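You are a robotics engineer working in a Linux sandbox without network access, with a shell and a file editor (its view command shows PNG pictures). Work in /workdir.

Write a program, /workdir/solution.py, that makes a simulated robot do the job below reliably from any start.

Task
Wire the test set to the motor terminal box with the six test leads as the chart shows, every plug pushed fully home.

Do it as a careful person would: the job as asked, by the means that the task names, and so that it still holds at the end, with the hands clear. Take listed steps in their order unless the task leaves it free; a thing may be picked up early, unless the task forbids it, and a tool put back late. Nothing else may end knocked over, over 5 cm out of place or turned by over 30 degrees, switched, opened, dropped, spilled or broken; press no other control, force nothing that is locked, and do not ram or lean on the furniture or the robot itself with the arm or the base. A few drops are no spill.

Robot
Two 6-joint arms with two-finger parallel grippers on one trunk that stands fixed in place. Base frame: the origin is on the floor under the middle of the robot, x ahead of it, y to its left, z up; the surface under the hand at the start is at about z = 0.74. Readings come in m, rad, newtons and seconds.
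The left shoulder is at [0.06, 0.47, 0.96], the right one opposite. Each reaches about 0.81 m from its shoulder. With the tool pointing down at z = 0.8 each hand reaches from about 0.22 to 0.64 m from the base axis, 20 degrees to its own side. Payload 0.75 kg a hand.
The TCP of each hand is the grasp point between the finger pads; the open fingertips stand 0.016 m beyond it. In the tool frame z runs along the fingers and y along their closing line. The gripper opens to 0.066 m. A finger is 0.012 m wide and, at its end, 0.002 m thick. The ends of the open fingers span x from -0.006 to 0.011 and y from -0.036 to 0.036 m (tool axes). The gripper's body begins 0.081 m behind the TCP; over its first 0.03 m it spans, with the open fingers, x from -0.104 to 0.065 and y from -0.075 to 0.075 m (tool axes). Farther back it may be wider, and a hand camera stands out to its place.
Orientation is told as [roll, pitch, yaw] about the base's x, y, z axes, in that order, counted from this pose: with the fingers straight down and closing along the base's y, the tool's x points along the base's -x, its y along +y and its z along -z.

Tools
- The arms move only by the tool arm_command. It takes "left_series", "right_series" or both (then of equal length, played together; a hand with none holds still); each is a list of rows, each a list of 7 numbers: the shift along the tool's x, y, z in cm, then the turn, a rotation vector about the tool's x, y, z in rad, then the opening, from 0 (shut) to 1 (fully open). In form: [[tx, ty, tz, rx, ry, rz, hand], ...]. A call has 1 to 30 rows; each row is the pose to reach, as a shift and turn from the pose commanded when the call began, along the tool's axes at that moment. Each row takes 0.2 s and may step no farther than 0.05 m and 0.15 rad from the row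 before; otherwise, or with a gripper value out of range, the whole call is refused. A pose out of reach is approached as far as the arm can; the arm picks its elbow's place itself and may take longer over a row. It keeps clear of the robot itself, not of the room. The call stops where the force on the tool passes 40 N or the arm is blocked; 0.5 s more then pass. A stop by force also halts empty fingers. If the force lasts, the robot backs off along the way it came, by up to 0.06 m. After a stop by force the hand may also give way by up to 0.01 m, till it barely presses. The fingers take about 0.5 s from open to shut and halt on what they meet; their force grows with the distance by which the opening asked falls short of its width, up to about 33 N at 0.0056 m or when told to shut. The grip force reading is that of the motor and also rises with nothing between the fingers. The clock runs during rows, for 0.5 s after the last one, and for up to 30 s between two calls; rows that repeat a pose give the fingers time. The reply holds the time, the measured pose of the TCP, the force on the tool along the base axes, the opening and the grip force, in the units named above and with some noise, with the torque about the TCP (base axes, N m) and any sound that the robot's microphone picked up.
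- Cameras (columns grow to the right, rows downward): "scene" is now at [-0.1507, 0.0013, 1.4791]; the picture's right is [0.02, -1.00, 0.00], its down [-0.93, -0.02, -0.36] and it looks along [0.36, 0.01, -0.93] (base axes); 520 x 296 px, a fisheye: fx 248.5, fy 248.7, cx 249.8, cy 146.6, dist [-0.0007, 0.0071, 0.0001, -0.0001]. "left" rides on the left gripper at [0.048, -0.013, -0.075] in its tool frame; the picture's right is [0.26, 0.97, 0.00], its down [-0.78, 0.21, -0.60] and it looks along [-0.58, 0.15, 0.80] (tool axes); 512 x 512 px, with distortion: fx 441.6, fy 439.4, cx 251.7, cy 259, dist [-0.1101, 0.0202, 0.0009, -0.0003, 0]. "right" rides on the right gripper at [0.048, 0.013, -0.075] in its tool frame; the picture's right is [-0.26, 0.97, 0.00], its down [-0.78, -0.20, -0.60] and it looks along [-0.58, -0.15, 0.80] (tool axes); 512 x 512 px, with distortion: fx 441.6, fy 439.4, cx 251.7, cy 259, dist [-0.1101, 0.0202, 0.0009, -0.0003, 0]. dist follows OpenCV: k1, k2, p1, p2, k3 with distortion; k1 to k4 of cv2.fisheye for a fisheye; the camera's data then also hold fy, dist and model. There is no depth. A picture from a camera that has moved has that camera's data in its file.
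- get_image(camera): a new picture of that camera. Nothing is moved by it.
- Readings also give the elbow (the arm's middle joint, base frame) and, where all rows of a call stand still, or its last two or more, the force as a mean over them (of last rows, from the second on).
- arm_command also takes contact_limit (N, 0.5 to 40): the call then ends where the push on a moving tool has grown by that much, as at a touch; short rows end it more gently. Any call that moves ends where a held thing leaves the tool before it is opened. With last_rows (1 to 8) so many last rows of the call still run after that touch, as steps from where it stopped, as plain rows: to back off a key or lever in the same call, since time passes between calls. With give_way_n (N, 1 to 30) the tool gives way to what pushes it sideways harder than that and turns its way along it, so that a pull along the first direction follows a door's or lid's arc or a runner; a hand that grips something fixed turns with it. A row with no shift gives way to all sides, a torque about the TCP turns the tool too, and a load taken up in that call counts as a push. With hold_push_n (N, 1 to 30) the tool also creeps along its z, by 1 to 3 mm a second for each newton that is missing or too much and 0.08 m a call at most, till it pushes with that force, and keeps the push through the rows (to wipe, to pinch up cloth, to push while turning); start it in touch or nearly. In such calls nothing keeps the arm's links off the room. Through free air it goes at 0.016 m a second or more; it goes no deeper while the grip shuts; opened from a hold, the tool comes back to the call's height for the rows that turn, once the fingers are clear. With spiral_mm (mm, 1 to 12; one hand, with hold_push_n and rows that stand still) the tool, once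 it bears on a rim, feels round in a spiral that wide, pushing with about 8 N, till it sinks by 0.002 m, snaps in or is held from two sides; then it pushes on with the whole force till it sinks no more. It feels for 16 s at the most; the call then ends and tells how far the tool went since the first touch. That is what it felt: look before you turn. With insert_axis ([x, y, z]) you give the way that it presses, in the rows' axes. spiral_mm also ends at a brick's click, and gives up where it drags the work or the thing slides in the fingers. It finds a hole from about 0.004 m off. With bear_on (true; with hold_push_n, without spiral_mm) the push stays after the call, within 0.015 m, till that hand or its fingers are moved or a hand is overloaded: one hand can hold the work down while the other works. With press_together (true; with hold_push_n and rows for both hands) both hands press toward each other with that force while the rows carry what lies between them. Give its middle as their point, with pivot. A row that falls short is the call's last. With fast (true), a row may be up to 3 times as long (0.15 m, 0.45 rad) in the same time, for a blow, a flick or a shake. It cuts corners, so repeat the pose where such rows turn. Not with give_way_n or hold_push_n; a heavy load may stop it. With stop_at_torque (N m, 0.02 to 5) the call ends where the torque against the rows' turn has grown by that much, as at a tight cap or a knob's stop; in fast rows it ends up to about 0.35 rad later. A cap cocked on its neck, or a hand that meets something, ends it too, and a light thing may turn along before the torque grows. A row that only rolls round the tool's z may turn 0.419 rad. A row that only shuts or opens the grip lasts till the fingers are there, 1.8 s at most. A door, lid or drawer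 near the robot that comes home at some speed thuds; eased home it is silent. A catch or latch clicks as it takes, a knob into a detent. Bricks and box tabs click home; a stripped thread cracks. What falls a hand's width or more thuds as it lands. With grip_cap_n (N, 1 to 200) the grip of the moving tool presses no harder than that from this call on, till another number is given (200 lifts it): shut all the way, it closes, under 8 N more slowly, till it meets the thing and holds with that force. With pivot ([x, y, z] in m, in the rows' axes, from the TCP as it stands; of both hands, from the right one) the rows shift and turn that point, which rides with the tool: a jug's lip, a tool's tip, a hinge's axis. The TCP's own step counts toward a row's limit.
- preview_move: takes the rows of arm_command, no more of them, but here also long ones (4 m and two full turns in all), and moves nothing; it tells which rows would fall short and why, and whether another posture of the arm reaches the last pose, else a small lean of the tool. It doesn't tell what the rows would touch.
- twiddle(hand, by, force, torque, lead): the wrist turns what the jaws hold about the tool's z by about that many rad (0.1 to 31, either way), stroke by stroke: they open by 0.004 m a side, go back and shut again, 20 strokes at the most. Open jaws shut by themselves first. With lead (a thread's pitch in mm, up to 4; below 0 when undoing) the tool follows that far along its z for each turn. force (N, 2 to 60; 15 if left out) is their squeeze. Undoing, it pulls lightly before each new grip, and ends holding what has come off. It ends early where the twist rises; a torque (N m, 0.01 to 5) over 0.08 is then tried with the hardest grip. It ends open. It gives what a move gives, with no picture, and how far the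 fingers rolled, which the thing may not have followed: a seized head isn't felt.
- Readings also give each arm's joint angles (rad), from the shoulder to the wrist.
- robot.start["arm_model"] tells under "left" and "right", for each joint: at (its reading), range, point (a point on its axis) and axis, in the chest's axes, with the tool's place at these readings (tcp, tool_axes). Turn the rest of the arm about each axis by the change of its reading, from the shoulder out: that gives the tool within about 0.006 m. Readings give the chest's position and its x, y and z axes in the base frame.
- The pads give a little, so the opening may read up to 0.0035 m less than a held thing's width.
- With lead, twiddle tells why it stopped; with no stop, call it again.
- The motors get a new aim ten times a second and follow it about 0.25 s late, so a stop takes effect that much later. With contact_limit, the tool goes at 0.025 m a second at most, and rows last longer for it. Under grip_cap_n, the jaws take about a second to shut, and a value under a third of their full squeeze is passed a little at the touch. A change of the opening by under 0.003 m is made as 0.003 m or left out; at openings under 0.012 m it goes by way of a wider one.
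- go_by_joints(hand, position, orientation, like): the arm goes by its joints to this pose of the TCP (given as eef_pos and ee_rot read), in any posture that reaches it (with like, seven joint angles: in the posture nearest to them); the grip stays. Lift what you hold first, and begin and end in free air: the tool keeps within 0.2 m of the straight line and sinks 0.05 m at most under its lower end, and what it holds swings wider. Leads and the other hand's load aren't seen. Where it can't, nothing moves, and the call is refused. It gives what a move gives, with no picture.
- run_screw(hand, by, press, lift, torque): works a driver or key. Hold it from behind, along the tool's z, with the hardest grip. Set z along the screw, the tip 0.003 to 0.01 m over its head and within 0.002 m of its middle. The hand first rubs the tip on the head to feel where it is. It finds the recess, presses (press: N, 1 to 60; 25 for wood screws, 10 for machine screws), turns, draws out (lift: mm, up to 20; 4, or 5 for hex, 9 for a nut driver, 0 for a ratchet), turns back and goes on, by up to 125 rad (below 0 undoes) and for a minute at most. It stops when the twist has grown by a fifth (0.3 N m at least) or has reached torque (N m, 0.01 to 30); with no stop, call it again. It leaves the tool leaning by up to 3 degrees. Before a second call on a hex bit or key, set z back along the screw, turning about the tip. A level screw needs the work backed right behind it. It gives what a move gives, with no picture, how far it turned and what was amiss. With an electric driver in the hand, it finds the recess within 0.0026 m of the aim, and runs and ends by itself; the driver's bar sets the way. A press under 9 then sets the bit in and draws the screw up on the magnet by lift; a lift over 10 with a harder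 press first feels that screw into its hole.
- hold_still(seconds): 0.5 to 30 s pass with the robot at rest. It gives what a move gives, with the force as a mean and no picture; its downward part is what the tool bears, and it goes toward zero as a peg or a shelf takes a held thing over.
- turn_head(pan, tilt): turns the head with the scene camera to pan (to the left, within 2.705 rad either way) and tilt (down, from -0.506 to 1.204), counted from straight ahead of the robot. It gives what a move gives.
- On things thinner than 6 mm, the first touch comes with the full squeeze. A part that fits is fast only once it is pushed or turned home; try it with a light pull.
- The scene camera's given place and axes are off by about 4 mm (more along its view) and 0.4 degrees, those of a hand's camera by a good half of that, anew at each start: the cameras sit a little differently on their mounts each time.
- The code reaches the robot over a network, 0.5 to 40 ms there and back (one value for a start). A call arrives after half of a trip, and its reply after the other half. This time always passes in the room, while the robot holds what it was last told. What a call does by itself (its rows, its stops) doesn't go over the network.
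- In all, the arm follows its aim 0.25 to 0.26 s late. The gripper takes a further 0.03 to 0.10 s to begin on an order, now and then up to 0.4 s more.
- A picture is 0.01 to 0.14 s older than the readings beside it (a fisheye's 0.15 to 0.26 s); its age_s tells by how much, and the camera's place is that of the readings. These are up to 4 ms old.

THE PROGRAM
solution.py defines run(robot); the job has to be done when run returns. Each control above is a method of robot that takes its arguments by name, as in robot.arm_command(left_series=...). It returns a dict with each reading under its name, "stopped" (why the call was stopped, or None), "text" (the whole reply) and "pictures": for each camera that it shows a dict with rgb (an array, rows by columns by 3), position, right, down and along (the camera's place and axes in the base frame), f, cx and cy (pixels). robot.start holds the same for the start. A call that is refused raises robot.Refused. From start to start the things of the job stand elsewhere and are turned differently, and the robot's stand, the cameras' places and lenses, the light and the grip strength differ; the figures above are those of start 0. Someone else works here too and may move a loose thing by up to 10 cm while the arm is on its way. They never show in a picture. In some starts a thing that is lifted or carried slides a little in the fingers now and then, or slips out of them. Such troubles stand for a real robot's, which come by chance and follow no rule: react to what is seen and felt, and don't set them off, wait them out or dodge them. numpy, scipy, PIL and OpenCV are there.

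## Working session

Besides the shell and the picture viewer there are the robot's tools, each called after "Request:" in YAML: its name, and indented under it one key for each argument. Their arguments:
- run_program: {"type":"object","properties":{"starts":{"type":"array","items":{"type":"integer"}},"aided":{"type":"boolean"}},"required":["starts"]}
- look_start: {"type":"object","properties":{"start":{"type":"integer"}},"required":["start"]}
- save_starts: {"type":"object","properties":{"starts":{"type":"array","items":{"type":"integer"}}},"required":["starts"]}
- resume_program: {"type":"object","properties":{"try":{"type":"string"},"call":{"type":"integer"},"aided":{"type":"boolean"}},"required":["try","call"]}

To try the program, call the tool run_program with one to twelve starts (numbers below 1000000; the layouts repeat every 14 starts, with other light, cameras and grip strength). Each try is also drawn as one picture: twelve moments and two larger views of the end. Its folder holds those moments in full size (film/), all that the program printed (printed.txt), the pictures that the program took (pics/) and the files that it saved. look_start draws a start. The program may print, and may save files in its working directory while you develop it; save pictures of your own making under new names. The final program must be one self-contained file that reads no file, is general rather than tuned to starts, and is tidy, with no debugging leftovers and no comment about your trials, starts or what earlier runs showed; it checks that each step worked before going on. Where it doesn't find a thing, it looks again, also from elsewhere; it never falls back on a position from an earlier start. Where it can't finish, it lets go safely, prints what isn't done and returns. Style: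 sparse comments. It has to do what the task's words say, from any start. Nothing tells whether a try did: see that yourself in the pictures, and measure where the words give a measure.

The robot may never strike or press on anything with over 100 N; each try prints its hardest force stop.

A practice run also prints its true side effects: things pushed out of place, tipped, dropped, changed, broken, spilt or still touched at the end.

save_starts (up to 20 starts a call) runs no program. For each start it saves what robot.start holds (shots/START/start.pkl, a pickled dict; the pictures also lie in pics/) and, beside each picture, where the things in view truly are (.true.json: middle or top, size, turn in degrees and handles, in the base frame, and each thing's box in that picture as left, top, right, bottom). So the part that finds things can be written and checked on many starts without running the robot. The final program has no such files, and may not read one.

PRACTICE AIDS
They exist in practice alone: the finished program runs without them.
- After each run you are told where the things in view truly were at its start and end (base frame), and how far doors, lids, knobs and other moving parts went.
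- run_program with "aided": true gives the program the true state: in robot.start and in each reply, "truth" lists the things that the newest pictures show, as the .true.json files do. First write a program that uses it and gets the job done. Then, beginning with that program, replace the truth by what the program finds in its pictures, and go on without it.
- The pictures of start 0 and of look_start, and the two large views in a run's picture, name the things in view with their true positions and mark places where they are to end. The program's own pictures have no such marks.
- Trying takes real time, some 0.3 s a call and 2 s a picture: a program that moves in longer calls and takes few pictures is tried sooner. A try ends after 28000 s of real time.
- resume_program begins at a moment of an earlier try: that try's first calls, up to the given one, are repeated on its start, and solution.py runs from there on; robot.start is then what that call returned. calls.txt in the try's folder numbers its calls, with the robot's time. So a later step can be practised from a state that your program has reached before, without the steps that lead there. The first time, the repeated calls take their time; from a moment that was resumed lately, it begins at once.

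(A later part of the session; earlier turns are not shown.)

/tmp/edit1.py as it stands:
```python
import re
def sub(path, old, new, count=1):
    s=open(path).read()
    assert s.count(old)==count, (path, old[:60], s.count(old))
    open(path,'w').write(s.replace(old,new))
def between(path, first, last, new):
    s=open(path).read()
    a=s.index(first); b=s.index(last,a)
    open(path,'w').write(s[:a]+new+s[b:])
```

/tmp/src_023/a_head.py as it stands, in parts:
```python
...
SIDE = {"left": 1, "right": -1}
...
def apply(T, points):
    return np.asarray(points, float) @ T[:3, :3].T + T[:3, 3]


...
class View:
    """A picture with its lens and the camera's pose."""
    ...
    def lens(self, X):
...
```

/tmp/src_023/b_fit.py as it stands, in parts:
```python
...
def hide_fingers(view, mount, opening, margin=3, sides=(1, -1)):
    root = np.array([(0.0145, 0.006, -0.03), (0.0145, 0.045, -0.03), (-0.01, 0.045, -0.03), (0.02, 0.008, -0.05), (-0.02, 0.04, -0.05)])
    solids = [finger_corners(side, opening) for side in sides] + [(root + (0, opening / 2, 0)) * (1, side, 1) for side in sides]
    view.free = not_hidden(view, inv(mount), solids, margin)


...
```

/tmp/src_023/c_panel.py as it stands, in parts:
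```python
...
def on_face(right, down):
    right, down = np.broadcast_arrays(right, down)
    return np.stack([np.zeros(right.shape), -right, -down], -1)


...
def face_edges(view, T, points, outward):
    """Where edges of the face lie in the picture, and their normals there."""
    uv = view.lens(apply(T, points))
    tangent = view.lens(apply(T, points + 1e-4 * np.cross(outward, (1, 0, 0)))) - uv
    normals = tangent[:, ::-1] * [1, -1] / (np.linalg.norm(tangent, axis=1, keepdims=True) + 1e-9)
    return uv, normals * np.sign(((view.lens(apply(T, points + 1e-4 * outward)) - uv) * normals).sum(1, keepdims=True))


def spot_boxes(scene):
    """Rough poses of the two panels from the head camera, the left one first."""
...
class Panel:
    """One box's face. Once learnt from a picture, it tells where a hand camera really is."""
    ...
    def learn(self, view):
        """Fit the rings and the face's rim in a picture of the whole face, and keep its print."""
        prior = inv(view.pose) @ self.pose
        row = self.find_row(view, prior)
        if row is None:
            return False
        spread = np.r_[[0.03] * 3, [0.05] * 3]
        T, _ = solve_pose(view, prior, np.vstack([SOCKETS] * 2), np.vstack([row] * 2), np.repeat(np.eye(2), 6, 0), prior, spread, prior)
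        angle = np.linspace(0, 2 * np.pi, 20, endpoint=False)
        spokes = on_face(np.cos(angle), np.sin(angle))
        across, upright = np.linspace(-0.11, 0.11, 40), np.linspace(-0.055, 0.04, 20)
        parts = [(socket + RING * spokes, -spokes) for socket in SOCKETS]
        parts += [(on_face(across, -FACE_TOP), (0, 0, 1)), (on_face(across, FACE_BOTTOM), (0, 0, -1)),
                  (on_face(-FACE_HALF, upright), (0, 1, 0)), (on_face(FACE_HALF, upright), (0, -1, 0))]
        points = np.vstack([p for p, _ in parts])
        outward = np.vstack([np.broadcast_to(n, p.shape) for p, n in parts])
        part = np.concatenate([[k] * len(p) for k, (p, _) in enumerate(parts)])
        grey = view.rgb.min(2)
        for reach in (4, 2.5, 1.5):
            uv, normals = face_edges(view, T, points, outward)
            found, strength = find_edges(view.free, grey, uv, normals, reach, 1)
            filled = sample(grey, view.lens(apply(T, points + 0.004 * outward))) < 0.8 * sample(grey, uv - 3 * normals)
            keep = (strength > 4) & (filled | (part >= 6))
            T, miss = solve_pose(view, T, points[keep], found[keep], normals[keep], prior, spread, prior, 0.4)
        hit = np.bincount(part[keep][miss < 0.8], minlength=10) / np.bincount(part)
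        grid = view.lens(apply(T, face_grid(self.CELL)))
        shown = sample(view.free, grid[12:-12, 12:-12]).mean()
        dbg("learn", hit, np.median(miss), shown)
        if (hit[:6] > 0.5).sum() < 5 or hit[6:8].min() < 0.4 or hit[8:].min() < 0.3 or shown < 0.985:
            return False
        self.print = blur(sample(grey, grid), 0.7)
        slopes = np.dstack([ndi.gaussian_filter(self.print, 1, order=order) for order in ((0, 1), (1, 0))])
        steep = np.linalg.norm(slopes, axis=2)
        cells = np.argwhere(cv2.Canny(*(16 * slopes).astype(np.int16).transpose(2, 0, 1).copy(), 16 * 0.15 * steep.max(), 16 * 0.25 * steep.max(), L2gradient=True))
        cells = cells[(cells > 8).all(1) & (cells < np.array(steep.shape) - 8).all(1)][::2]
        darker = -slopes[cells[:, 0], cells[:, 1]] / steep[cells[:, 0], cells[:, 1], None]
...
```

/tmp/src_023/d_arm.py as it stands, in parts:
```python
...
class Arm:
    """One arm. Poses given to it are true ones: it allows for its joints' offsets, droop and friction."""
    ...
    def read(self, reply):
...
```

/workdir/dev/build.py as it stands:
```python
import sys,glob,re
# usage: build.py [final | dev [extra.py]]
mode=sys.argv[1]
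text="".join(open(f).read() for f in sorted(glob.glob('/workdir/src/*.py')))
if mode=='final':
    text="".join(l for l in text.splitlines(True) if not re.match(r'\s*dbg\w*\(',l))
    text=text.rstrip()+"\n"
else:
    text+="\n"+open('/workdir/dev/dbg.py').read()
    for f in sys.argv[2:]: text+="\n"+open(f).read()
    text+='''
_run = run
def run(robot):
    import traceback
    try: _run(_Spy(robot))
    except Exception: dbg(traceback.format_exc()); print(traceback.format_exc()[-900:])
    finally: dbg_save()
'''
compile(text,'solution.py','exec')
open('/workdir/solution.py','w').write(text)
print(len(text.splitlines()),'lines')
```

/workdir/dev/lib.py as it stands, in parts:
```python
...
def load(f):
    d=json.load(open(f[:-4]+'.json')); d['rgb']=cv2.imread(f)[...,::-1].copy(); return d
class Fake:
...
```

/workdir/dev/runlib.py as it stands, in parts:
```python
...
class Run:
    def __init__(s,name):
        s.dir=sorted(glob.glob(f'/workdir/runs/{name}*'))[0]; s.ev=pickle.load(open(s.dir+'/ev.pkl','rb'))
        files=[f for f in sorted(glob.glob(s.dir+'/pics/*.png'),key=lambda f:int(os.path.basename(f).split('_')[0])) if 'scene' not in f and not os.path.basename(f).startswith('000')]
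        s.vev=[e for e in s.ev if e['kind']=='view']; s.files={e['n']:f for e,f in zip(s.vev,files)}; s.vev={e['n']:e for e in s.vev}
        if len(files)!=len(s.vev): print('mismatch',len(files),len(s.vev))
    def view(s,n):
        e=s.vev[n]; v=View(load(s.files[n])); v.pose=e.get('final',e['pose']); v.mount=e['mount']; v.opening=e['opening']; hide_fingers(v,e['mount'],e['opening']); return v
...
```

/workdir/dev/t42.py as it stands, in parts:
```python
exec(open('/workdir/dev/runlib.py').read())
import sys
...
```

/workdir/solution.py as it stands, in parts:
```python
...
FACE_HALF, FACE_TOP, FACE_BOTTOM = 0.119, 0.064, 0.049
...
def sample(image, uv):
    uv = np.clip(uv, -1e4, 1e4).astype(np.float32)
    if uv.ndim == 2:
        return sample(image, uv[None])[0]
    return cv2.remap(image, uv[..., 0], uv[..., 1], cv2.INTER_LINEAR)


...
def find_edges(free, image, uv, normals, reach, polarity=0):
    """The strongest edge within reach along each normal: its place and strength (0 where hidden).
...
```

View /workdir/dev/v.png

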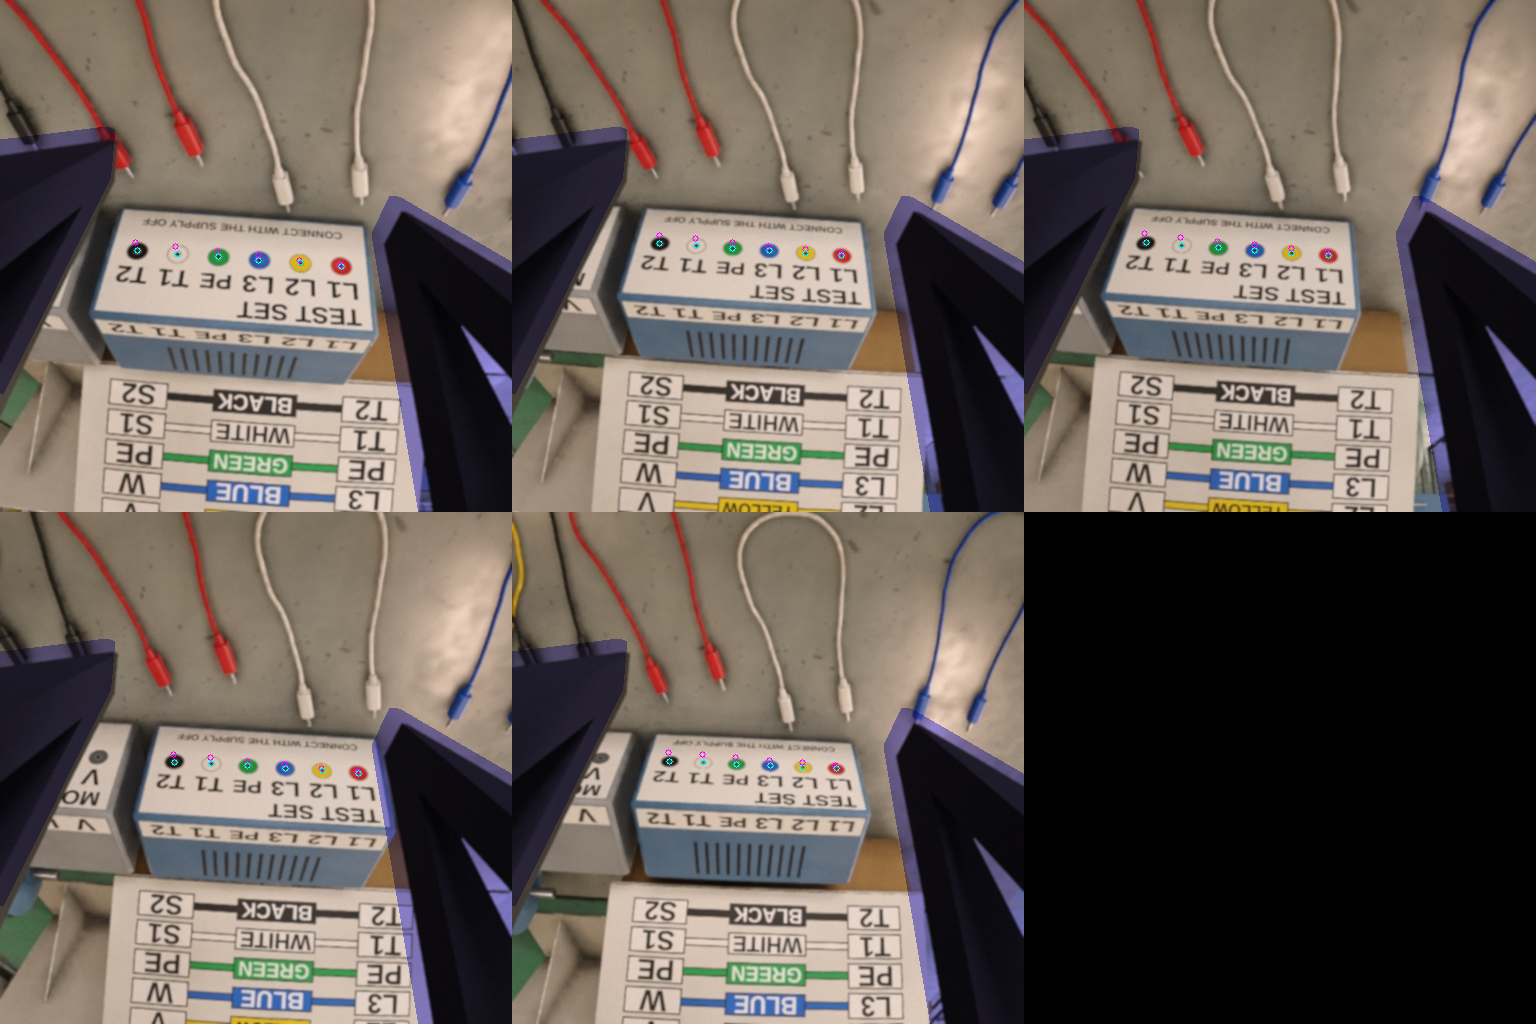

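```bash
cd /workdir && cat > dev/t43.py <<'E'
exec(open('/workdir/dev/runlib.py').read())
import sys, inspect, re
from multiprocessing import Pool
cv2.setNumThreads(1)
src=open('src/c_panel.py').read()
src=src.replace('dbg("learn", hit, np.median(miss), shown)','signed=((found-view.lens(apply(T,points)))*normals).sum(1); REC.append((hit,[np.median(signed[keep&(part==k)]) if (keep&(part==k)).any() else 9 for k in range(10)],[ (keep&(part==k)).sum()/(part==k).sum() for k in range(10)],shown,T))')
exec(src)
def dbg(*a): pass
f=Fake(0)
def one(d):
    global REC
    pics=sorted(glob.glob(d+'/pics/*.png'),key=lambda f:int(os.path.basename(f).split('_')[0]))
    sc=[p for p in pics if 'scene' in p and not p.endswith('000_scene.png')]
    if not sc: return d
    boxes=spot_boxes(View(load(sc[0]))); txt=''
    for k,name in enumerate(SIDE):
        fs=[p for p in pics if name in p and '000_' not in os.path.basename(p)[:4]][:2]
        arm=Arm(f,name)
        for p in fs:
            v=View(load(p)); hide_fingers(v,arm.mount,0.066); P=Panel(boxes[k]); REC=[]
            ok=P.learn(v)
            if REC: txt+=f"{d[5:]} {name[0]} {int(ok)} hit {np.round(REC[0][0],1)} bias {np.round(REC[0][1],1)} shown {REC[0][3]:.3f}\n"
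            else: txt+=f"{d[5:]} {name[0]} norow\n"
            if ok: break
    return txt
with Pool(8) as p:
    print(''.join(p.map(one,sorted(glob.glob('runs/024_*')+glob.glob('runs/023_*')))))
E
nproc; time python dev/t43.py
```

```text
2
023_start55 l 0 hit [1.  1.  1.  1.  0.  1.  1.  1.  0.4 1. ] bias [ 0.2 -0.1  0.1  0.1  9.   0.3  0.   0.   0.1  0. ] shown 0.984
023_start55 l 1 hit [1. 1. 1. 1. 0. 1. 1. 1. 1. 1.] bias [ 0.2 -0.1  0.2  0.2  9.   0.3  0.   0.   0.1 -0. ] shown 1.000
023_start55 r 0 hit [1.  1.  1.  1.  1.  1.  1.  1.  1.  0.2] bias [ 0.1  0.1  0.1  0.1  0.1  0.1 -0.   0.1  0.1  0.3] shown 0.987
023_start55 r 1 hit [1. 1. 1. 1. 1. 1. 1. 1. 1. 1.] bias [ 0.1  0.1  0.1  0.1  0.2  0.2 -0.   0.1  0.1  0. ] shown 1.000
023_start57 l 1 hit [1. 1. 1. 1. 0. 1. 1. 1. 1. 1.] bias [ 0.2 -0.   0.2  0.2  9.   0.2  0.   0.   0.1  0. ] shown 1.000
023_start57 r 1 hit [1.  1.  1.  1.  1.  1.  1.  1.  1.  0.4] bias [-0.  -0.  -0.1 -0.1 -0.  -0.1 -0.   0.   0.1  0. ] shown 0.993
023_start58 l 1 hit [1. 1. 1. 1. 0. 1. 1. 1. 1. 1.] bias [ 0.2 -0.1  0.1  0.1  9.   0.2  0.   0.   0.   0. ] shown 1.000
023_start58 r 0 hit [1. 1. 1. 1. 1. 1. 1. 1. 1. 0.] bias [-0.1 -0.1 -0.1 -0.2 -0.  -0.  -0.   0.1  0.1  0. ] shown 0.979
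023_start58 r 1 hit [1. 1. 1. 1. 1. 1. 1. 1. 1. 1.] bias [-0.  -0.1 -0.  -0.  -0.  -0.  -0.1  0.1  0.   0. ] shown 1.000
023_start60 l 0 hit [1.  1.  1.  1.  0.  1.  1.  1.  0.2 1. ] bias [0.3 0.  0.2 0.2 9.  0.4 0.  0.  0.1 0. ] shown 0.990
023_start60 l 1 hit [1. 1. 1. 1. 0. 1. 1. 1. 1. 1.] bias [0.2 0.  0.3 0.2 9.  0.3 0.  0.  0.1 0. ] shown 1.000
023_start60 r 1 hit [1.  1.  1.  1.  1.  1.  1.  1.  0.4 1. ] bias [ 0.1  0.  -0.   0.   0.   0.1 -0.   0.1  0.2  0. ] shown 0.995
023_start61 l 1 hit [1. 1. 1. 1. 0. 1. 1. 1. 1. 1.] bias [ 0.2 -0.   0.2  0.1  9.   0.4  0.   0.   0.   0. ] shown 1.000
023_start61 r 0 hit [1.  1.  1.  1.  1.  1.  1.  1.  1.  0.2] bias [ 0.2  0.1  0.1  0.1  0.1  0.1 -0.   0.1  0.1  0.2] shown 0.959
023_start61 r 1 hit [1. 1. 1. 1. 1. 1. 1. 1. 1. 1.] bias [ 0.2  0.2  0.1  0.1  0.2  0.1 -0.   0.1  0.1  0.1] shown 1.000
023_start62 l 1 hit [1. 1. 1. 1. 0. 1. 1. 1. 1. 1.] bias [ 0.2 -0.1  0.1  0.1  9.   0.3  0.   0.   0.1  0. ] shown 1.000
023_start62 r 0 hit [1.  1.  1.  1.  1.  1.  1.  1.  1.  0.4] bias [-0.  -0.1 -0.1 -0.1  0.  -0.1 -0.   0.   0.1  0. ] shown 0.985
023_start62 r 1 hit [1. 1. 1. 1. 1. 1. 1. 1. 1. 1.] bias [-0.  -0.  -0.1 -0.   0.  -0.  -0.   0.   0.1  0. ] shown 1.000
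023_start63 l 1 hit [1.  1.  1.  1.  0.  0.6 1.  1.  1.  1. ] bias [ 0.5  0.3  0.5  0.5  9.   0.7  0.   0.   0.  -0. ] shown 1.000
023_start63 r 1 hit [1. 1. 1. 1. 1. 1. 1. 1. 1. 1.] bias [-0.  -0.1 -0.1 -0.1 -0.  -0.1 -0.   0.1  0.1  0. ] shown 1.000
023_start64 l 1 hit [1. 1. 1. 1. 0. 1. 1. 1. 1. 1.] bias [ 0.3 -0.   0.2  0.1  9.   0.4  0.   0.   0.1 -0. ] shown 1.000
023_start64 r 1 hit [1. 1. 1. 1. 1. 1. 1. 1. 1. 1.] bias [ 0.3  0.3  0.3  0.3  0.3  0.3 -0.   0.1  0.1  0.1] shown 1.000
023_start65 l 1 hit [1.  1.  1.  1.  0.  1.  1.  1.  1.  0.4] bias [ 0.  -0.2 -0.  -0.1  9.   0.1  0.  -0.   0.  -0. ] shown 0.988
023_start65 r 0 hit [1.  1.  1.  1.  1.  1.  1.  1.  0.2 1. ] bias [ 0.1  0.1 -0.   0.   0.1  0.1 -0.   0.1  0.3  0.1] shown 0.983
023_start65 r 0 hit [0.2 1.  1.  1.  0.7 1.  0.5 0.8 0.  0. ] bias [-0.3  0.1  0.   0.   0.   0.1 -0.1  0.1  9.   1.8] shown 0.842
023_start66 l 1 hit [1. 1. 1. 1. 0. 1. 1. 1. 1. 1.] bias [ 0.1 -0.2  0.1 -0.   9.   0.1  0.  -0.   0.   0. ] shown 1.000
023_start66 r 1 hit [1. 1. 1. 1. 1. 1. 1. 1. 1. 1.] bias [ 0.1  0.  -0.   0.  -0.  -0.  -0.   0.1  0.1  0. ] shown 1.000
023_start67 l 1 hit [1. 1. 1. 1. 0. 1. 1. 1. 1. 1.] bias [ 0.1 -0.1  0.1  0.   9.   0.1 -0.   0.   0.   0. ] shown 1.000
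023_start67 r 1 hit [1. 1. 1. 1. 1. 1. 1. 1. 1. 1.] bias [ 0.1  0.   0.   0.   0.1  0.  -0.1  0.   0.1  0. ] shown 1.000
023_start69 l 1 hit [1.  1.  1.  1.  0.  1.  1.  1.  0.6 1. ] bias [ 0.2 -0.1  0.2  0.2  9.   0.4  0.   0.   0.1  0. ] shown 1.000
023_start69 r 0 hit [1.  1.  1.  1.  1.  1.  1.  1.  1.  0.2] bias [ 0.1  0.   0.  -0.   0.1  0.1 -0.1  0.1  0.1  0.1] shown 0.980
023_start69 r 1 hit [1. 1. 1. 1. 1. 1. 1. 1. 1. 1.] bias [ 0.1  0.   0.1  0.1  0.1  0.  -0.1  0.1  0.1  0.1] shown 1.000
024_start100 l 1 hit [1. 1. 1. 1. 0. 1. 1. 1. 1. 1.] bias [ 0.3 -0.1  0.2  0.1  9.   0.3 -0.   0.   0.1  0. ] shown 1.000
024_start100 r 1 hit [1. 1. 1. 1. 1. 1. 1. 1. 1. 1.] bias [ 0.1 -0.   0.  -0.   0.1 -0.  -0.   0.1  0.1  0. ] shown 1.000
024_start101 l 1 hit [1. 1. 1. 1. 0. 1. 1. 1. 1. 1.] bias [ 0.1 -0.1  0.1  0.1  9.   0.2  0.   0.   0.1  0. ] shown 1.000
024_start101 r 1 hit [1. 1. 1. 1. 1. 1. 1. 1. 1. 1.] bias [ 0.1  0.   0.1  0.1  0.1  0.  -0.   0.1  0.1  0.1] shown 1.000
024_start102 l 1 hit [1. 1. 1. 1. 0. 1. 1. 1. 1. 1.] bias [ 0.2 -0.   0.2  0.2  9.   0.4 -0.   0.   0.1  0. ] shown 1.000
024_start102 r 0 hit [1.  1.  1.  1.  1.  1.  1.  1.  0.1 1. ] bias [ 0.1  0.2  0.1  0.1  0.2  0.1 -0.1  0.1  0.3  0.1] shown 0.991
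024_start102 r 0 hit [0.  1.  1.  1.  0.8 1.  0.5 0.9 0.  0. ] bias [-1.   0.1  0.   0.   0.   0.1 -0.1  0.1  9.   9. ] shown 0.825
024_start103 l 0 hit [0.7 1.  0.5 1.  0.  0.6 1.  1.  1.  1. ] bias [ 0.5  0.4  0.8  0.5  9.   0.7  0.   0.1  0.  -0. ] shown 1.000
024_start103 l 0 hit [0.7 1.  0.5 0.8 0.  0.6 1.  1.  1.  1. ] bias [ 0.5  0.3  0.8  0.6  9.   0.7  0.   0.   0.  -0. ] shown 1.000
024_start104 l 1 hit [1. 1. 1. 1. 0. 1. 1. 1. 1. 1.] bias [ 0.  -0.2  0.1 -0.   9.   0.1  0.   0.   0.   0. ] shown 1.000
024_start104 r 0 hit [1.  1.  1.  1.  1.  1.  1.  1.  1.  0.4] bias [ 0.1  0.1  0.1  0.   0.1  0.1 -0.   0.1  0.1  0.1] shown 0.975
024_start104 r 1 hit [1. 1. 1. 1. 1. 1. 1. 1. 1. 1.] bias [ 0.2  0.1  0.1  0.1  0.2  0.1 -0.   0.1  0.1  0.1] shown 1.000
024_start105 l 1 hit [1. 1. 1. 1. 0. 1. 1. 1. 1. 1.] bias [ 0.2 -0.1  0.2  0.1  9.   0.2  0.   0.   0.1  0. ] shown 1.000
024_start105 r 1 hit [1. 1. 1. 1. 1. 1. 1. 1. 1. 1.] bias [ 0.1  0.1  0.1  0.1  0.1  0.1 -0.1  0.1  0.1  0.1] shown 1.000
024_start106 l 1 hit [1.  1.  1.  1.  0.  1.  1.  1.  1.  0.4] bias [0.4 0.  0.2 0.2 9.  0.6 0.  0.  0.1 0. ] shown 0.993
024_start106 r 1 hit [1. 1. 1. 1. 1. 1. 1. 1. 1. 1.] bias [ 0.  -0.  -0.  -0.  -0.  -0.1 -0.   0.1  0.1  0. ] shown 1.000
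024_start107 l 0 hit [1.  1.  1.  1.  0.  0.7 1.  1.  1.  0.2] bias [0.5 0.3 0.4 0.4 9.  0.6 0.  0.1 0.  0. ] shown 0.984
024_start107 l 1 hit [1.  1.  1.  1.  0.  0.8 1.  1.  1.  0.8] bias [0.5 0.3 0.5 0.5 9.  0.5 0.  0.  0.  0. ] shown 0.999
024_start107 r 1 hit [1.  1.  1.  1.  1.  1.  1.  1.  0.8 1. ] bias [ 0.1  0.  -0.   0.   0.1  0.1 -0.1  0.2  0.1  0.1] shown 0.999
024_start108 l 1 hit [1. 1. 1. 1. 0. 1. 1. 1. 1. 1.] bias [ 0.2 -0.1  0.2  0.1  9.   0.3  0.   0.   0.1  0. ] shown 1.000
024_start108 r 1 hit [1.  1.  1.  1.  1.  1.  1.  1.  0.8 1. ] bias [ 0.3  0.2  0.2  0.1  0.2  0.2 -0.   0.1  0.1  0.1] shown 0.999
024_start109 l 1 hit [1. 1. 1. 1. 0. 1. 1. 1. 1. 1.] bias [ 0.3  0.   0.2  0.2  9.   0.3  0.   0.   0.  -0. ] shown 1.000
024_start109 r 1 hit [1.  1.  1.  1.  1.  1.  1.  1.  1.  0.6] bias [ 0.2  0.2  0.1  0.1  0.2  0.1 -0.   0.1  0.1  0.1] shown 0.999
024_start110 l 1 hit [1.  1.  1.  1.  0.  1.  1.  1.  1.  0.6] bias [0.4 0.1 0.2 0.1 9.  0.3 0.  0.  0.  0. ] shown 0.999
024_start110 r 0 hit [0.8 1.  1.  1.  1.  1.  1.  1.  0.  1. ] bias [ 0.1  0.   0.   0.   0.1  0.  -0.   0.   9.  -0. ] shown 0.938
024_start110 r 1 hit [1. 1. 1. 1. 1. 1. 1. 1. 1. 1.] bias [ 0.1  0.1  0.   0.   0.   0.  -0.   0.   0.1  0. ] shown 1.000
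024_start111 l 0 hit [1.  1.  1.  1.  0.  1.  1.  1.  0.2 1. ] bias [ 0.2 -0.1  0.3  0.2  9.   0.3  0.   0.   0.1  0. ] shown 0.971
024_start111 l 1 hit [1. 1. 1. 1. 0. 1. 1. 1. 1. 1.] bias [ 0.3 -0.   0.3  0.2  9.   0.3  0.  -0.   0.1 -0. ] shown 1.000
024_start111 r 1 hit [1. 1. 1. 1. 1. 1. 1. 1. 1. 1.] bias [ 0.1  0.   0.   0.1  0.  -0.  -0.   0.1  0.1  0.1] shown 1.000

real	0m28.840s
user	0m52.303s
sys	0m4.530s
```

```bash
cd /workdir && cp solution.py /tmp/solution_024.py && cp -r src /tmp/src_024 && python - <<'E'
exec(open('/tmp/edit1.py').read())
sub('src/c_panel.py','''        across, upright = np.linspace(-0.11, 0.11, 40), np.linspace(-0.055, 0.04, 20)''','''        across, height = np.linspace(-0.11, 0.11, 40), np.linspace(-0.055, 0.04, 20)''')
sub('src/c_panel.py','''(on_face(-FACE_HALF, upright), (0, 1, 0)), (on_face(FACE_HALF, upright), (0, -1, 0))]''','''(on_face(-FACE_HALF, height), (0, 1, 0)), (on_face(FACE_HALF, height), (0, -1, 0))]''')
sub('src/c_panel.py','''        for reach in (4, 2.5, 1.5):
            uv, normals = face_edges(view, T, points, outward)
            found, strength = find_edges(view.free, grey, uv, normals, reach, 1)
            filled = sample(grey, view.lens(apply(T, points + 0.004 * outward))) < 0.8 * sample(grey, uv - 3 * normals)
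            keep = (strength > 4) & (filled | (part >= 6))
''','''        for reach in (4, 2.5, 2):
            uv, normals = face_edges(view, T, points, outward)
            found, strength = find_edges(view.free, grey, uv, normals, reach, 1)
            filled = sample(grey, view.lens(apply(T, points + 0.004 * outward))) < 0.8 * sample(grey, uv - 3 * normals)
            keep = (strength > 3) & (filled | (part >= 6))
            rings = keep & (part < 6)
            if rings.sum() < 40:
                return False
            # A soft lens shows dark rings smaller than they are.
            found[rings] -= normals[rings] * np.median(((found - uv) * normals).sum(1)[rings])
''')
sub('src/c_panel.py','''part[keep][miss < 0.8], minlength=10)''','''part[keep][miss < 1], minlength=10)''')
E
python dev/t43.py | awk '{print}' | cut -c1-150 | grep -v "hit \[1. 1. 1. 1. [01]. 1. 1. 1. 1. 1.\]"
```

```text
023_start55 l 0 hit [1.  1.  1.  1.  0.  1.  1.  1.  0.4 1. ] bias [ 0.1 -0.2 -0.  -0.   9.   0.2  0.  -0.   0.1  0. ] shown 0.984
023_start55 r 0 hit [1.  1.  1.  1.  1.  1.  1.  1.  1.  0.2] bias [ 0.1 -0.  -0.   0.   0.  -0.  -0.   0.1  0.1  0.2] shown 0.987
023_start57 r 1 hit [1.  1.  1.  1.  1.  1.  1.  1.  1.  0.4] bias [ 0.   0.  -0.  -0.   0.  -0.  -0.   0.1  0.1  0. ] shown 0.993
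023_start58 r 0 hit [1. 1. 1. 1. 1. 1. 1. 1. 1. 0.] bias [ 0.   0.  -0.  -0.1  0.1  0.1 -0.   0.1  0.1  0. ] shown 0.979
023_start60 l 0 hit [1.  1.  1.  1.  0.  1.  1.  1.  0.2 1. ] bias [ 0.  -0.2 -0.  -0.   9.   0.1  0.  -0.   0.   0. ] shown 0.990
023_start60 r 1 hit [1.  1.  1.  1.  1.  1.  1.  1.  0.4 1. ] bias [ 0.  -0.  -0.  -0.  -0.   0.  -0.   0.   0.2  0. ] shown 0.995
023_start61 r 0 hit [1.  1.  1.  1.  1.  1.  1.  1.  1.  0.2] bias [ 0.1  0.  -0.  -0.   0.  -0.  -0.1  0.1  0.1  0.2] shown 0.959
023_start62 r 0 hit [1.  1.  1.  1.  1.  1.  1.  1.  1.  0.4] bias [ 0.  -0.  -0.  -0.   0.1 -0.  -0.   0.   0.1  0. ] shown 0.985
023_start65 l 1 hit [1.  1.  1.  1.  0.  1.  1.  1.  1.  0.4] bias [ 0.1 -0.2  0.  -0.1  9.   0.1  0.  -0.   0.  -0. ] shown 0.988
023_start65 r 0 hit [1.  1.  1.  1.  1.  1.  1.  1.  0.2 1. ] bias [ 0.1  0.  -0.1 -0.   0.1  0.  -0.   0.1  0.3  0.1] shown 0.983
023_start65 r 0 hit [0.2 1.  1.  1.  0.7 1.  0.5 0.8 0.  0. ] bias [-0.8  0.1 -0.  -0.  -0.   0.  -0.1  0.1  9.   9. ] shown 0.842
023_start69 l 1 hit [1.  1.  1.  1.  0.  1.  1.  1.  0.6 1. ] bias [ 0.  -0.3 -0.  -0.   9.   0.2  0.   0.   0.1  0.1] shown 1.000
023_start69 r 0 hit [1.  1.  1.  1.  1.  1.  1.  1.  1.  0.2] bias [ 0.1 -0.  -0.  -0.1  0.  -0.  -0.1  0.1  0.1  0. ] shown 0.980
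024_start102 r 0 hit [1.  1.  1.  1.  1.  1.  1.  1.  0.1 1. ] bias [ 0.   0.  -0.1 -0.   0.1  0.  -0.1  0.1  0.3  0.1] shown 0.991
024_start102 r 0 hit [0.  1.  1.  1.  0.8 1.  0.5 0.9 0.  0. ] bias [-1.3  0.  -0.  -0.  -0.1  0.1 -0.1  0.1  9.   9. ] shown 0.825
024_start104 r 0 hit [1.  1.  1.  1.  1.  1.  1.  1.  1.  0.4] bias [ 0.  -0.   0.  -0.1  0.1 -0.  -0.   0.1  0.1  0.1] shown 0.975
024_start106 l 1 hit [1.  1.  1.  1.  0.  1.  1.  1.  1.  0.4] bias [ 0.1 -0.2 -0.  -0.   9.   0.3  0.   0.   0.1  0.1] shown 0.993
024_start107 l 0 hit [1.  1.  1.  1.  0.  1.  1.  1.  1.  0.2] bias [ 0.  -0.1 -0.   0.   9.   0.1 -0.   0.   0.1  0.3] shown 0.984
024_start107 l 1 hit [1.  1.  1.  1.  0.  1.  1.  1.  1.  0.8] bias [-0.  -0.2  0.   0.   9.   0.  -0.   0.1  0.1  0.1] shown 0.999
024_start107 r 1 hit [1.  1.  1.  1.  1.  1.  1.  1.  0.8 1. ] bias [ 0.1 -0.  -0.1 -0.   0.   0.  -0.1  0.2  0.1  0.1] shown 0.999
024_start108 r 1 hit [1.  1.  1.  1.  1.  1.  1.  1.  0.8 1. ] bias [ 0.1 -0.   0.  -0.   0.  -0.  -0.1  0.1  0.2  0.1] shown 0.999
024_start109 r 1 hit [1.  1.  1.  1.  1.  1.  1.  1.  1.  0.6] bias [ 0.   0.  -0.1 -0.   0.  -0.  -0.   0.1  0.1  0.1] shown 0.999
024_start110 l 1 hit [1.  1.  1.  1.  0.  1.  1.  1.  1.  0.6] bias [ 0.2 -0.1 -0.  -0.1  9.   0.1  0.  -0.   0.   0. ] shown 0.999
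024_start110 r 0 hit [0.8 1.  1.  1.  1.  1.  1.  1.  0.  1. ] bias [ 0. -0. -0. -0.  0. -0. -0.  0.  9. -0.] shown 0.938
024_start111 l 0 hit [1.  1.  1.  1.  0.  1.  1.  1.  0.2 1. ] bias [-0.  -0.3  0.1 -0.   9.   0.1  0.  -0.   0.1  0. ] shown 0.971
```

Request:
save_starts:
  starts: [200,201,202,203,204,205,206,207,208,209,210,211,212,213,214,215,216,217,218,219]

```text
shots/200: start.pkl, pics/000_scene.true.json, pics/000_right.true.json, pics/000_left.true.json
shots/201: start.pkl, pics/000_scene.true.json, pics/000_right.true.json, pics/000_left.true.json
shots/202: start.pkl, pics/000_scene.true.json, pics/000_right.true.json, pics/000_left.true.json
shots/203: start.pkl, pics/000_scene.true.json, pics/000_right.true.json, pics/000_left.true.json
shots/204: start.pkl, pics/000_scene.true.json, pics/000_right.true.json, pics/000_left.true.json
shots/205: start.pkl, pics/000_scene.true.json, pics/000_right.true.json, pics/000_left.true.json
shots/206: start.pkl, pics/000_scene.true.json, pics/000_right.true.json, pics/000_left.true.json
shots/207: start.pkl, pics/000_scene.true.json, pics/000_right.true.json, pics/000_left.true.json
shots/208: start.pkl, pics/000_scene.true.json, pics/000_right.true.json, pics/000_left.true.json
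shots/209: start.pkl, pics/000_scene.true.json, pics/000_right.true.json, pics/000_left.true.json
shots/210: start.pkl, pics/000_scene.true.json, pics/000_right.true.json, pics/000_left.true.json
shots/211: start.pkl, pics/000_scene.true.json, pics/000_right.true.json, pics/000_left.true.json
shots/212: start.pkl, pics/000_scene.true.json, pics/000_right.true.json, pics/000_left.true.json
shots/213: start.pkl, pics/000_scene.true.json, pics/000_right.true.json, pics/000_left.true.json
shots/214: start.pkl, pics/000_scene.true.json, pics/000_right.true.json, pics/000_left.true.json
shots/215: start.pkl, pics/000_scene.true.json, pics/000_right.true.json, pics/000_left.true.json
shots/216: start.pkl, pics/000_scene.true.json, pics/000_right.true.json, pics/000_left.true.json
shots/217: start.pkl, pics/000_scene.true.json, pics/000_right.true.json, pics/000_left.true.json
shots/218: start.pkl, pics/000_scene.true.json, pics/000_right.true.json, pics/000_left.true.json
shots/219: start.pkl, pics/000_scene.true.json, pics/000_right.true.json, pics/000_left.true.json
```

Request:
save_starts:
  starts: [220,221,222,223,224,225,226,227,228,229,230,231,232,233,234,235,236,237,238,239]

```text
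shots/220: start.pkl, pics/000_scene.true.json, pics/000_right.true.json, pics/000_left.true.json
shots/221: start.pkl, pics/000_scene.true.json, pics/000_right.true.json, pics/000_left.true.json
shots/222: start.pkl, pics/000_scene.true.json, pics/000_right.true.json, pics/000_left.true.json
shots/223: start.pkl, pics/000_scene.true.json, pics/000_right.true.json, pics/000_left.true.json
shots/224: start.pkl, pics/000_scene.true.json, pics/000_right.true.json, pics/000_left.true.json
shots/225: start.pkl, pics/000_scene.true.json, pics/000_right.true.json, pics/000_left.true.json
shots/226: start.pkl, pics/000_scene.true.json, pics/000_right.true.json, pics/000_left.true.json
shots/227: start.pkl, pics/000_scene.true.json, pics/000_right.true.json, pics/000_left.true.json
shots/228: start.pkl, pics/000_scene.true.json, pics/000_right.true.json, pics/000_left.true.json
shots/229: start.pkl, pics/000_scene.true.json, pics/000_right.true.json, pics/000_left.true.json
shots/230: start.pkl, pics/000_scene.true.json, pics/000_right.true.json, pics/000_left.true.json
shots/231: start.pkl, pics/000_scene.true.json, pics/000_right.true.json, pics/000_left.true.json
shots/232: start.pkl, pics/000_scene.true.json, pics/000_right.true.json, pics/000_left.true.json
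shots/233: start.pkl, pics/000_scene.true.json, pics/000_right.true.json, pics/000_left.true.json
shots/234: start.pkl, pics/000_scene.true.json, pics/000_right.true.json, pics/000_left.true.json
shots/235: start.pkl, pics/000_scene.true.json, pics/000_right.true.json, pics/000_left.true.json
shots/236: start.pkl, pics/000_scene.true.json, pics/000_right.true.json, pics/000_left.true.json
shots/237: start.pkl, pics/000_scene.true.json, pics/000_right.true.json, pics/000_left.true.json
shots/238: start.pkl, pics/000_scene.true.json, pics/000_right.true.json, pics/000_left.true.json
shots/239: start.pkl, pics/000_scene.true.json, pics/000_right.true.json, pics/000_left.true.json
```

Request:
save_starts:
  starts: [240,241,242,243,244,245,246,247,248,249,250,251,252,253,254,255,256,257,258,259]

```text
shots/240: start.pkl, pics/000_scene.true.json, pics/000_right.true.json, pics/000_left.true.json
shots/241: start.pkl, pics/000_scene.true.json, pics/000_right.true.json, pics/000_left.true.json
shots/242: start.pkl, pics/000_scene.true.json, pics/000_right.true.json, pics/000_left.true.json
shots/243: start.pkl, pics/000_scene.true.json, pics/000_right.true.json, pics/000_left.true.json
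shots/244: start.pkl, pics/000_scene.true.json, pics/000_right.true.json, pics/000_left.true.json
shots/245: start.pkl, pics/000_scene.true.json, pics/000_right.true.json, pics/000_left.true.json
shots/246: start.pkl, pics/000_scene.true.json, pics/000_right.true.json, pics/000_left.true.json
shots/247: start.pkl, pics/000_scene.true.json, pics/000_right.true.json, pics/000_left.true.json
shots/248: start.pkl, pics/000_scene.true.json, pics/000_right.true.json, pics/000_left.true.json
shots/249: start.pkl, pics/000_scene.true.json, pics/000_right.true.json, pics/000_left.true.json
shots/250: start.pkl, pics/000_scene.true.json, pics/000_right.true.json, pics/000_left.true.json
shots/251: start.pkl, pics/000_scene.true.json, pics/000_right.true.json, pics/000_left.true.json
shots/252: start.pkl, pics/000_scene.true.json, pics/000_right.true.json, pics/000_left.true.json
shots/253: start.pkl, pics/000_scene.true.json, pics/000_right.true.json, pics/000_left.true.json
shots/254: start.pkl, pics/000_scene.true.json, pics/000_right.true.json, pics/000_left.true.json
shots/255: start.pkl, pics/000_scene.true.json, pics/000_right.true.json, pics/000_left.true.json
shots/256: start.pkl, pics/000_scene.true.json, pics/000_right.true.json, pics/000_left.true.json
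shots/257: start.pkl, pics/000_scene.true.json, pics/000_right.true.json, pics/000_left.true.json
shots/258: start.pkl, pics/000_scene.true.json, pics/000_right.true.json, pics/000_left.true.json
shots/259: start.pkl, pics/000_scene.true.json, pics/000_right.true.json, pics/000_left.true.json
```

```bash
cd /workdir && cat > dev/cams.py <<'E'
import glob,cv2,numpy as np,os,pickle
from scipy import ndimage as ndi
def stats(f):
    im=cv2.imread(f)[...,::-1].astype(np.float32); g=im.mean(2)
    g1=ndi.gaussian_gradient_magnitude(g,0.7); g2=ndi.gaussian_gradient_magnitude(g,2.0)
    m=(g2>np.percentile(g2,97))&(g1>=ndi.maximum_filter(g1,3)*0.9)
    if 'scene' in f: m[:,:40]=0; m[:,-60:]=0
    r=np.percentile((g1/g2)[m],85)
    s2=max((4-r*r*0.49)/(r*r-1),0)
    lap=cv2.filter2D(g,-1,np.array([[1,-2,1],[-2,4,-2],[1,-2,1]],np.float32))/6
    flat=(g2<np.percentile(g2,50))&(g>50)
    noise=1.48*np.median(np.abs(lap[flat])) if flat.any() else 0
    b=g>np.percentile(g,60); c=im[b].mean(0)
    return np.sqrt(s2),noise,np.percentile(g,85),c[0]/c[1],c[2]/c[1],(im.min(2)>250).mean()
rows={}
for d in sorted(glob.glob('shots/*')+glob.glob('runs/01[458]_*')+glob.glob('runs/02[3-9]_*')+glob.glob('runs/03*')):
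    try: rows[d]=np.array([stats(f'{d}/pics/000_{c}.png') for c in ('left','right','scene')])
    except Exception as e: pass
names=list(rows); A=np.array([rows[n] for n in names])
for j,t in enumerate(['blur','noise','bright','r/g','b/g','clip']):
    for lab,sl in (('hand',slice(0,2)),('scene',slice(2,3))):
        hi=A[:,sl,j].max(1); lo=A[:,sl,j].min(1)
        sh=lambda n:n.replace('shots/','S').replace('runs/','').replace('_start',':')
        print(t,lab,'med %.2f'%np.median(A[:,sl,j]),'HI',' '.join(f'{sh(names[i])}={hi[i]:.2f}' for i in np.argsort(-hi)[:7]))
        if j in (2,3,4): print('      LO',' '.join(f'{sh(names[i])}={lo[i]:.2f}' for i in np.argsort(lo)[:7]))
E
python dev/cams.py
```

```text
blur hand med 0.00 HI 024:103=0.55 018:54=0.54 015:41=0.51 023:64=0.51 S221=0.49 018:44=0.48 S203=0.47
blur scene med 0.21 HI S244=0.50 015:40=0.50 024:108=0.49 S201=0.46 S228=0.46 015:32=0.45 S32=0.45
noise hand med 0.58 HI 023:67=1.07 014:13=1.07 S13=1.07 018:48=1.07 S218=1.07 S210=1.07 S211=1.07
noise scene med 0.74 HI 014:6=1.32 S6=1.32 S215=1.32 015:35=1.23 018:50=1.23 S203=1.23 014:31=1.23
bright hand med 159.67 HI S255=213.67 S225=211.00 014:10=208.00 S10=208.00 014:33=206.67 S205=206.67 S239=204.33
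      LO S245=103.67 S208=103.67 024:103=108.00 S223=114.33 S213=114.67 S222=115.00 023:69=117.67
bright scene med 149.17 HI S234=198.00 S218=190.33 S255=182.33 S258=180.33 014:33=178.00 S2=178.00 S5=178.00
      LO 024:105=107.00 014:11=113.67 S11=113.67 S246=116.00 024:111=117.33 018:47=124.67 S220=124.67
r/g hand med 1.01 HI S228=1.15 024:103=1.10 024:101=1.09 S252=1.09 014:28=1.09 S231=1.08 S230=1.08
      LO S232=0.85 024:110=0.90 018:54=0.92 S209=0.92 S234=0.93 S239=0.93 S243=0.94
r/g scene med 0.94 HI 024:101=1.04 S213=1.02 014:29=1.02 S220=1.00 018:49=1.00 014:11=1.00 S11=1.00
      LO S225=0.87 018:50=0.88 018:54=0.88 S244=0.88 S206=0.88 S250=0.89 023:55=0.89
b/g hand med 0.94 HI S232=1.07 S246=1.02 S234=1.02 S227=1.01 S243=1.00 S210=1.00 S209=1.00
      LO 014:9=0.84 S9=0.84 S231=0.85 014:29=0.85 023:57=0.86 024:101=0.86 014:28=0.86
b/g scene med 0.95 HI S210=1.02 024:100=1.02 S251=1.00 015:30=1.00 018:50=1.00 S250=1.00 S219=1.00
      LO S203=0.86 014:29=0.87 S231=0.88 S240=0.89 023:63=0.90 014:9=0.90 S9=0.90
clip hand med 0.00 HI 024:107=0.02 018:52=0.02 014:33=0.01 S257=0.01 015:30=0.01 023:62=0.00 S225=0.00
clip scene med 0.00 HI S234=0.01 S218=0.01 S255=0.01 018:56=0.00 S214=0.00 S247=0.00 S258=0.00
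```

```bash
cd /workdir && python dev/build.py dev && timeout 500 python dev/dry.py | tail -5
```

```text
1923 lines
9 mid -0.09 sim 893s cpu 11s: yel whi whi RED RED yel gre BLA BLA yel YEL YEL gre whi WHI WHI gre GRE GRE blu BLU BLU <== home 12>
10 mid 0.05 sim 934s cpu 15s: red yel BLA BLA whi RED RED whi yel YEL YEL whi WHI WHI gre gre GRE GRE blu blu BLU blu BLU <== home 12>
11 mid 0.00 sim 889s cpu 19s: whi RED RED yel YEL YEL BLA BLA blu BLU BLU whi whi WHI WHI gre gre gre gre GRE gre GRE <== home 12>
12 mid 0.00 sim 849s cpu 19s: BLA BLA whi RED RED whi WHI WHI yel YEL YEL blu blu BLU BLU gre gre gre GRE gre GRE <== home 12>
13 mid 0.11 sim 853s cpu 11s: yel gre BLA BLA whi gre GRE GRE whi yel YEL YEL whi RED RED whi WHI WHI blu BLU BLU <== home 12>
```

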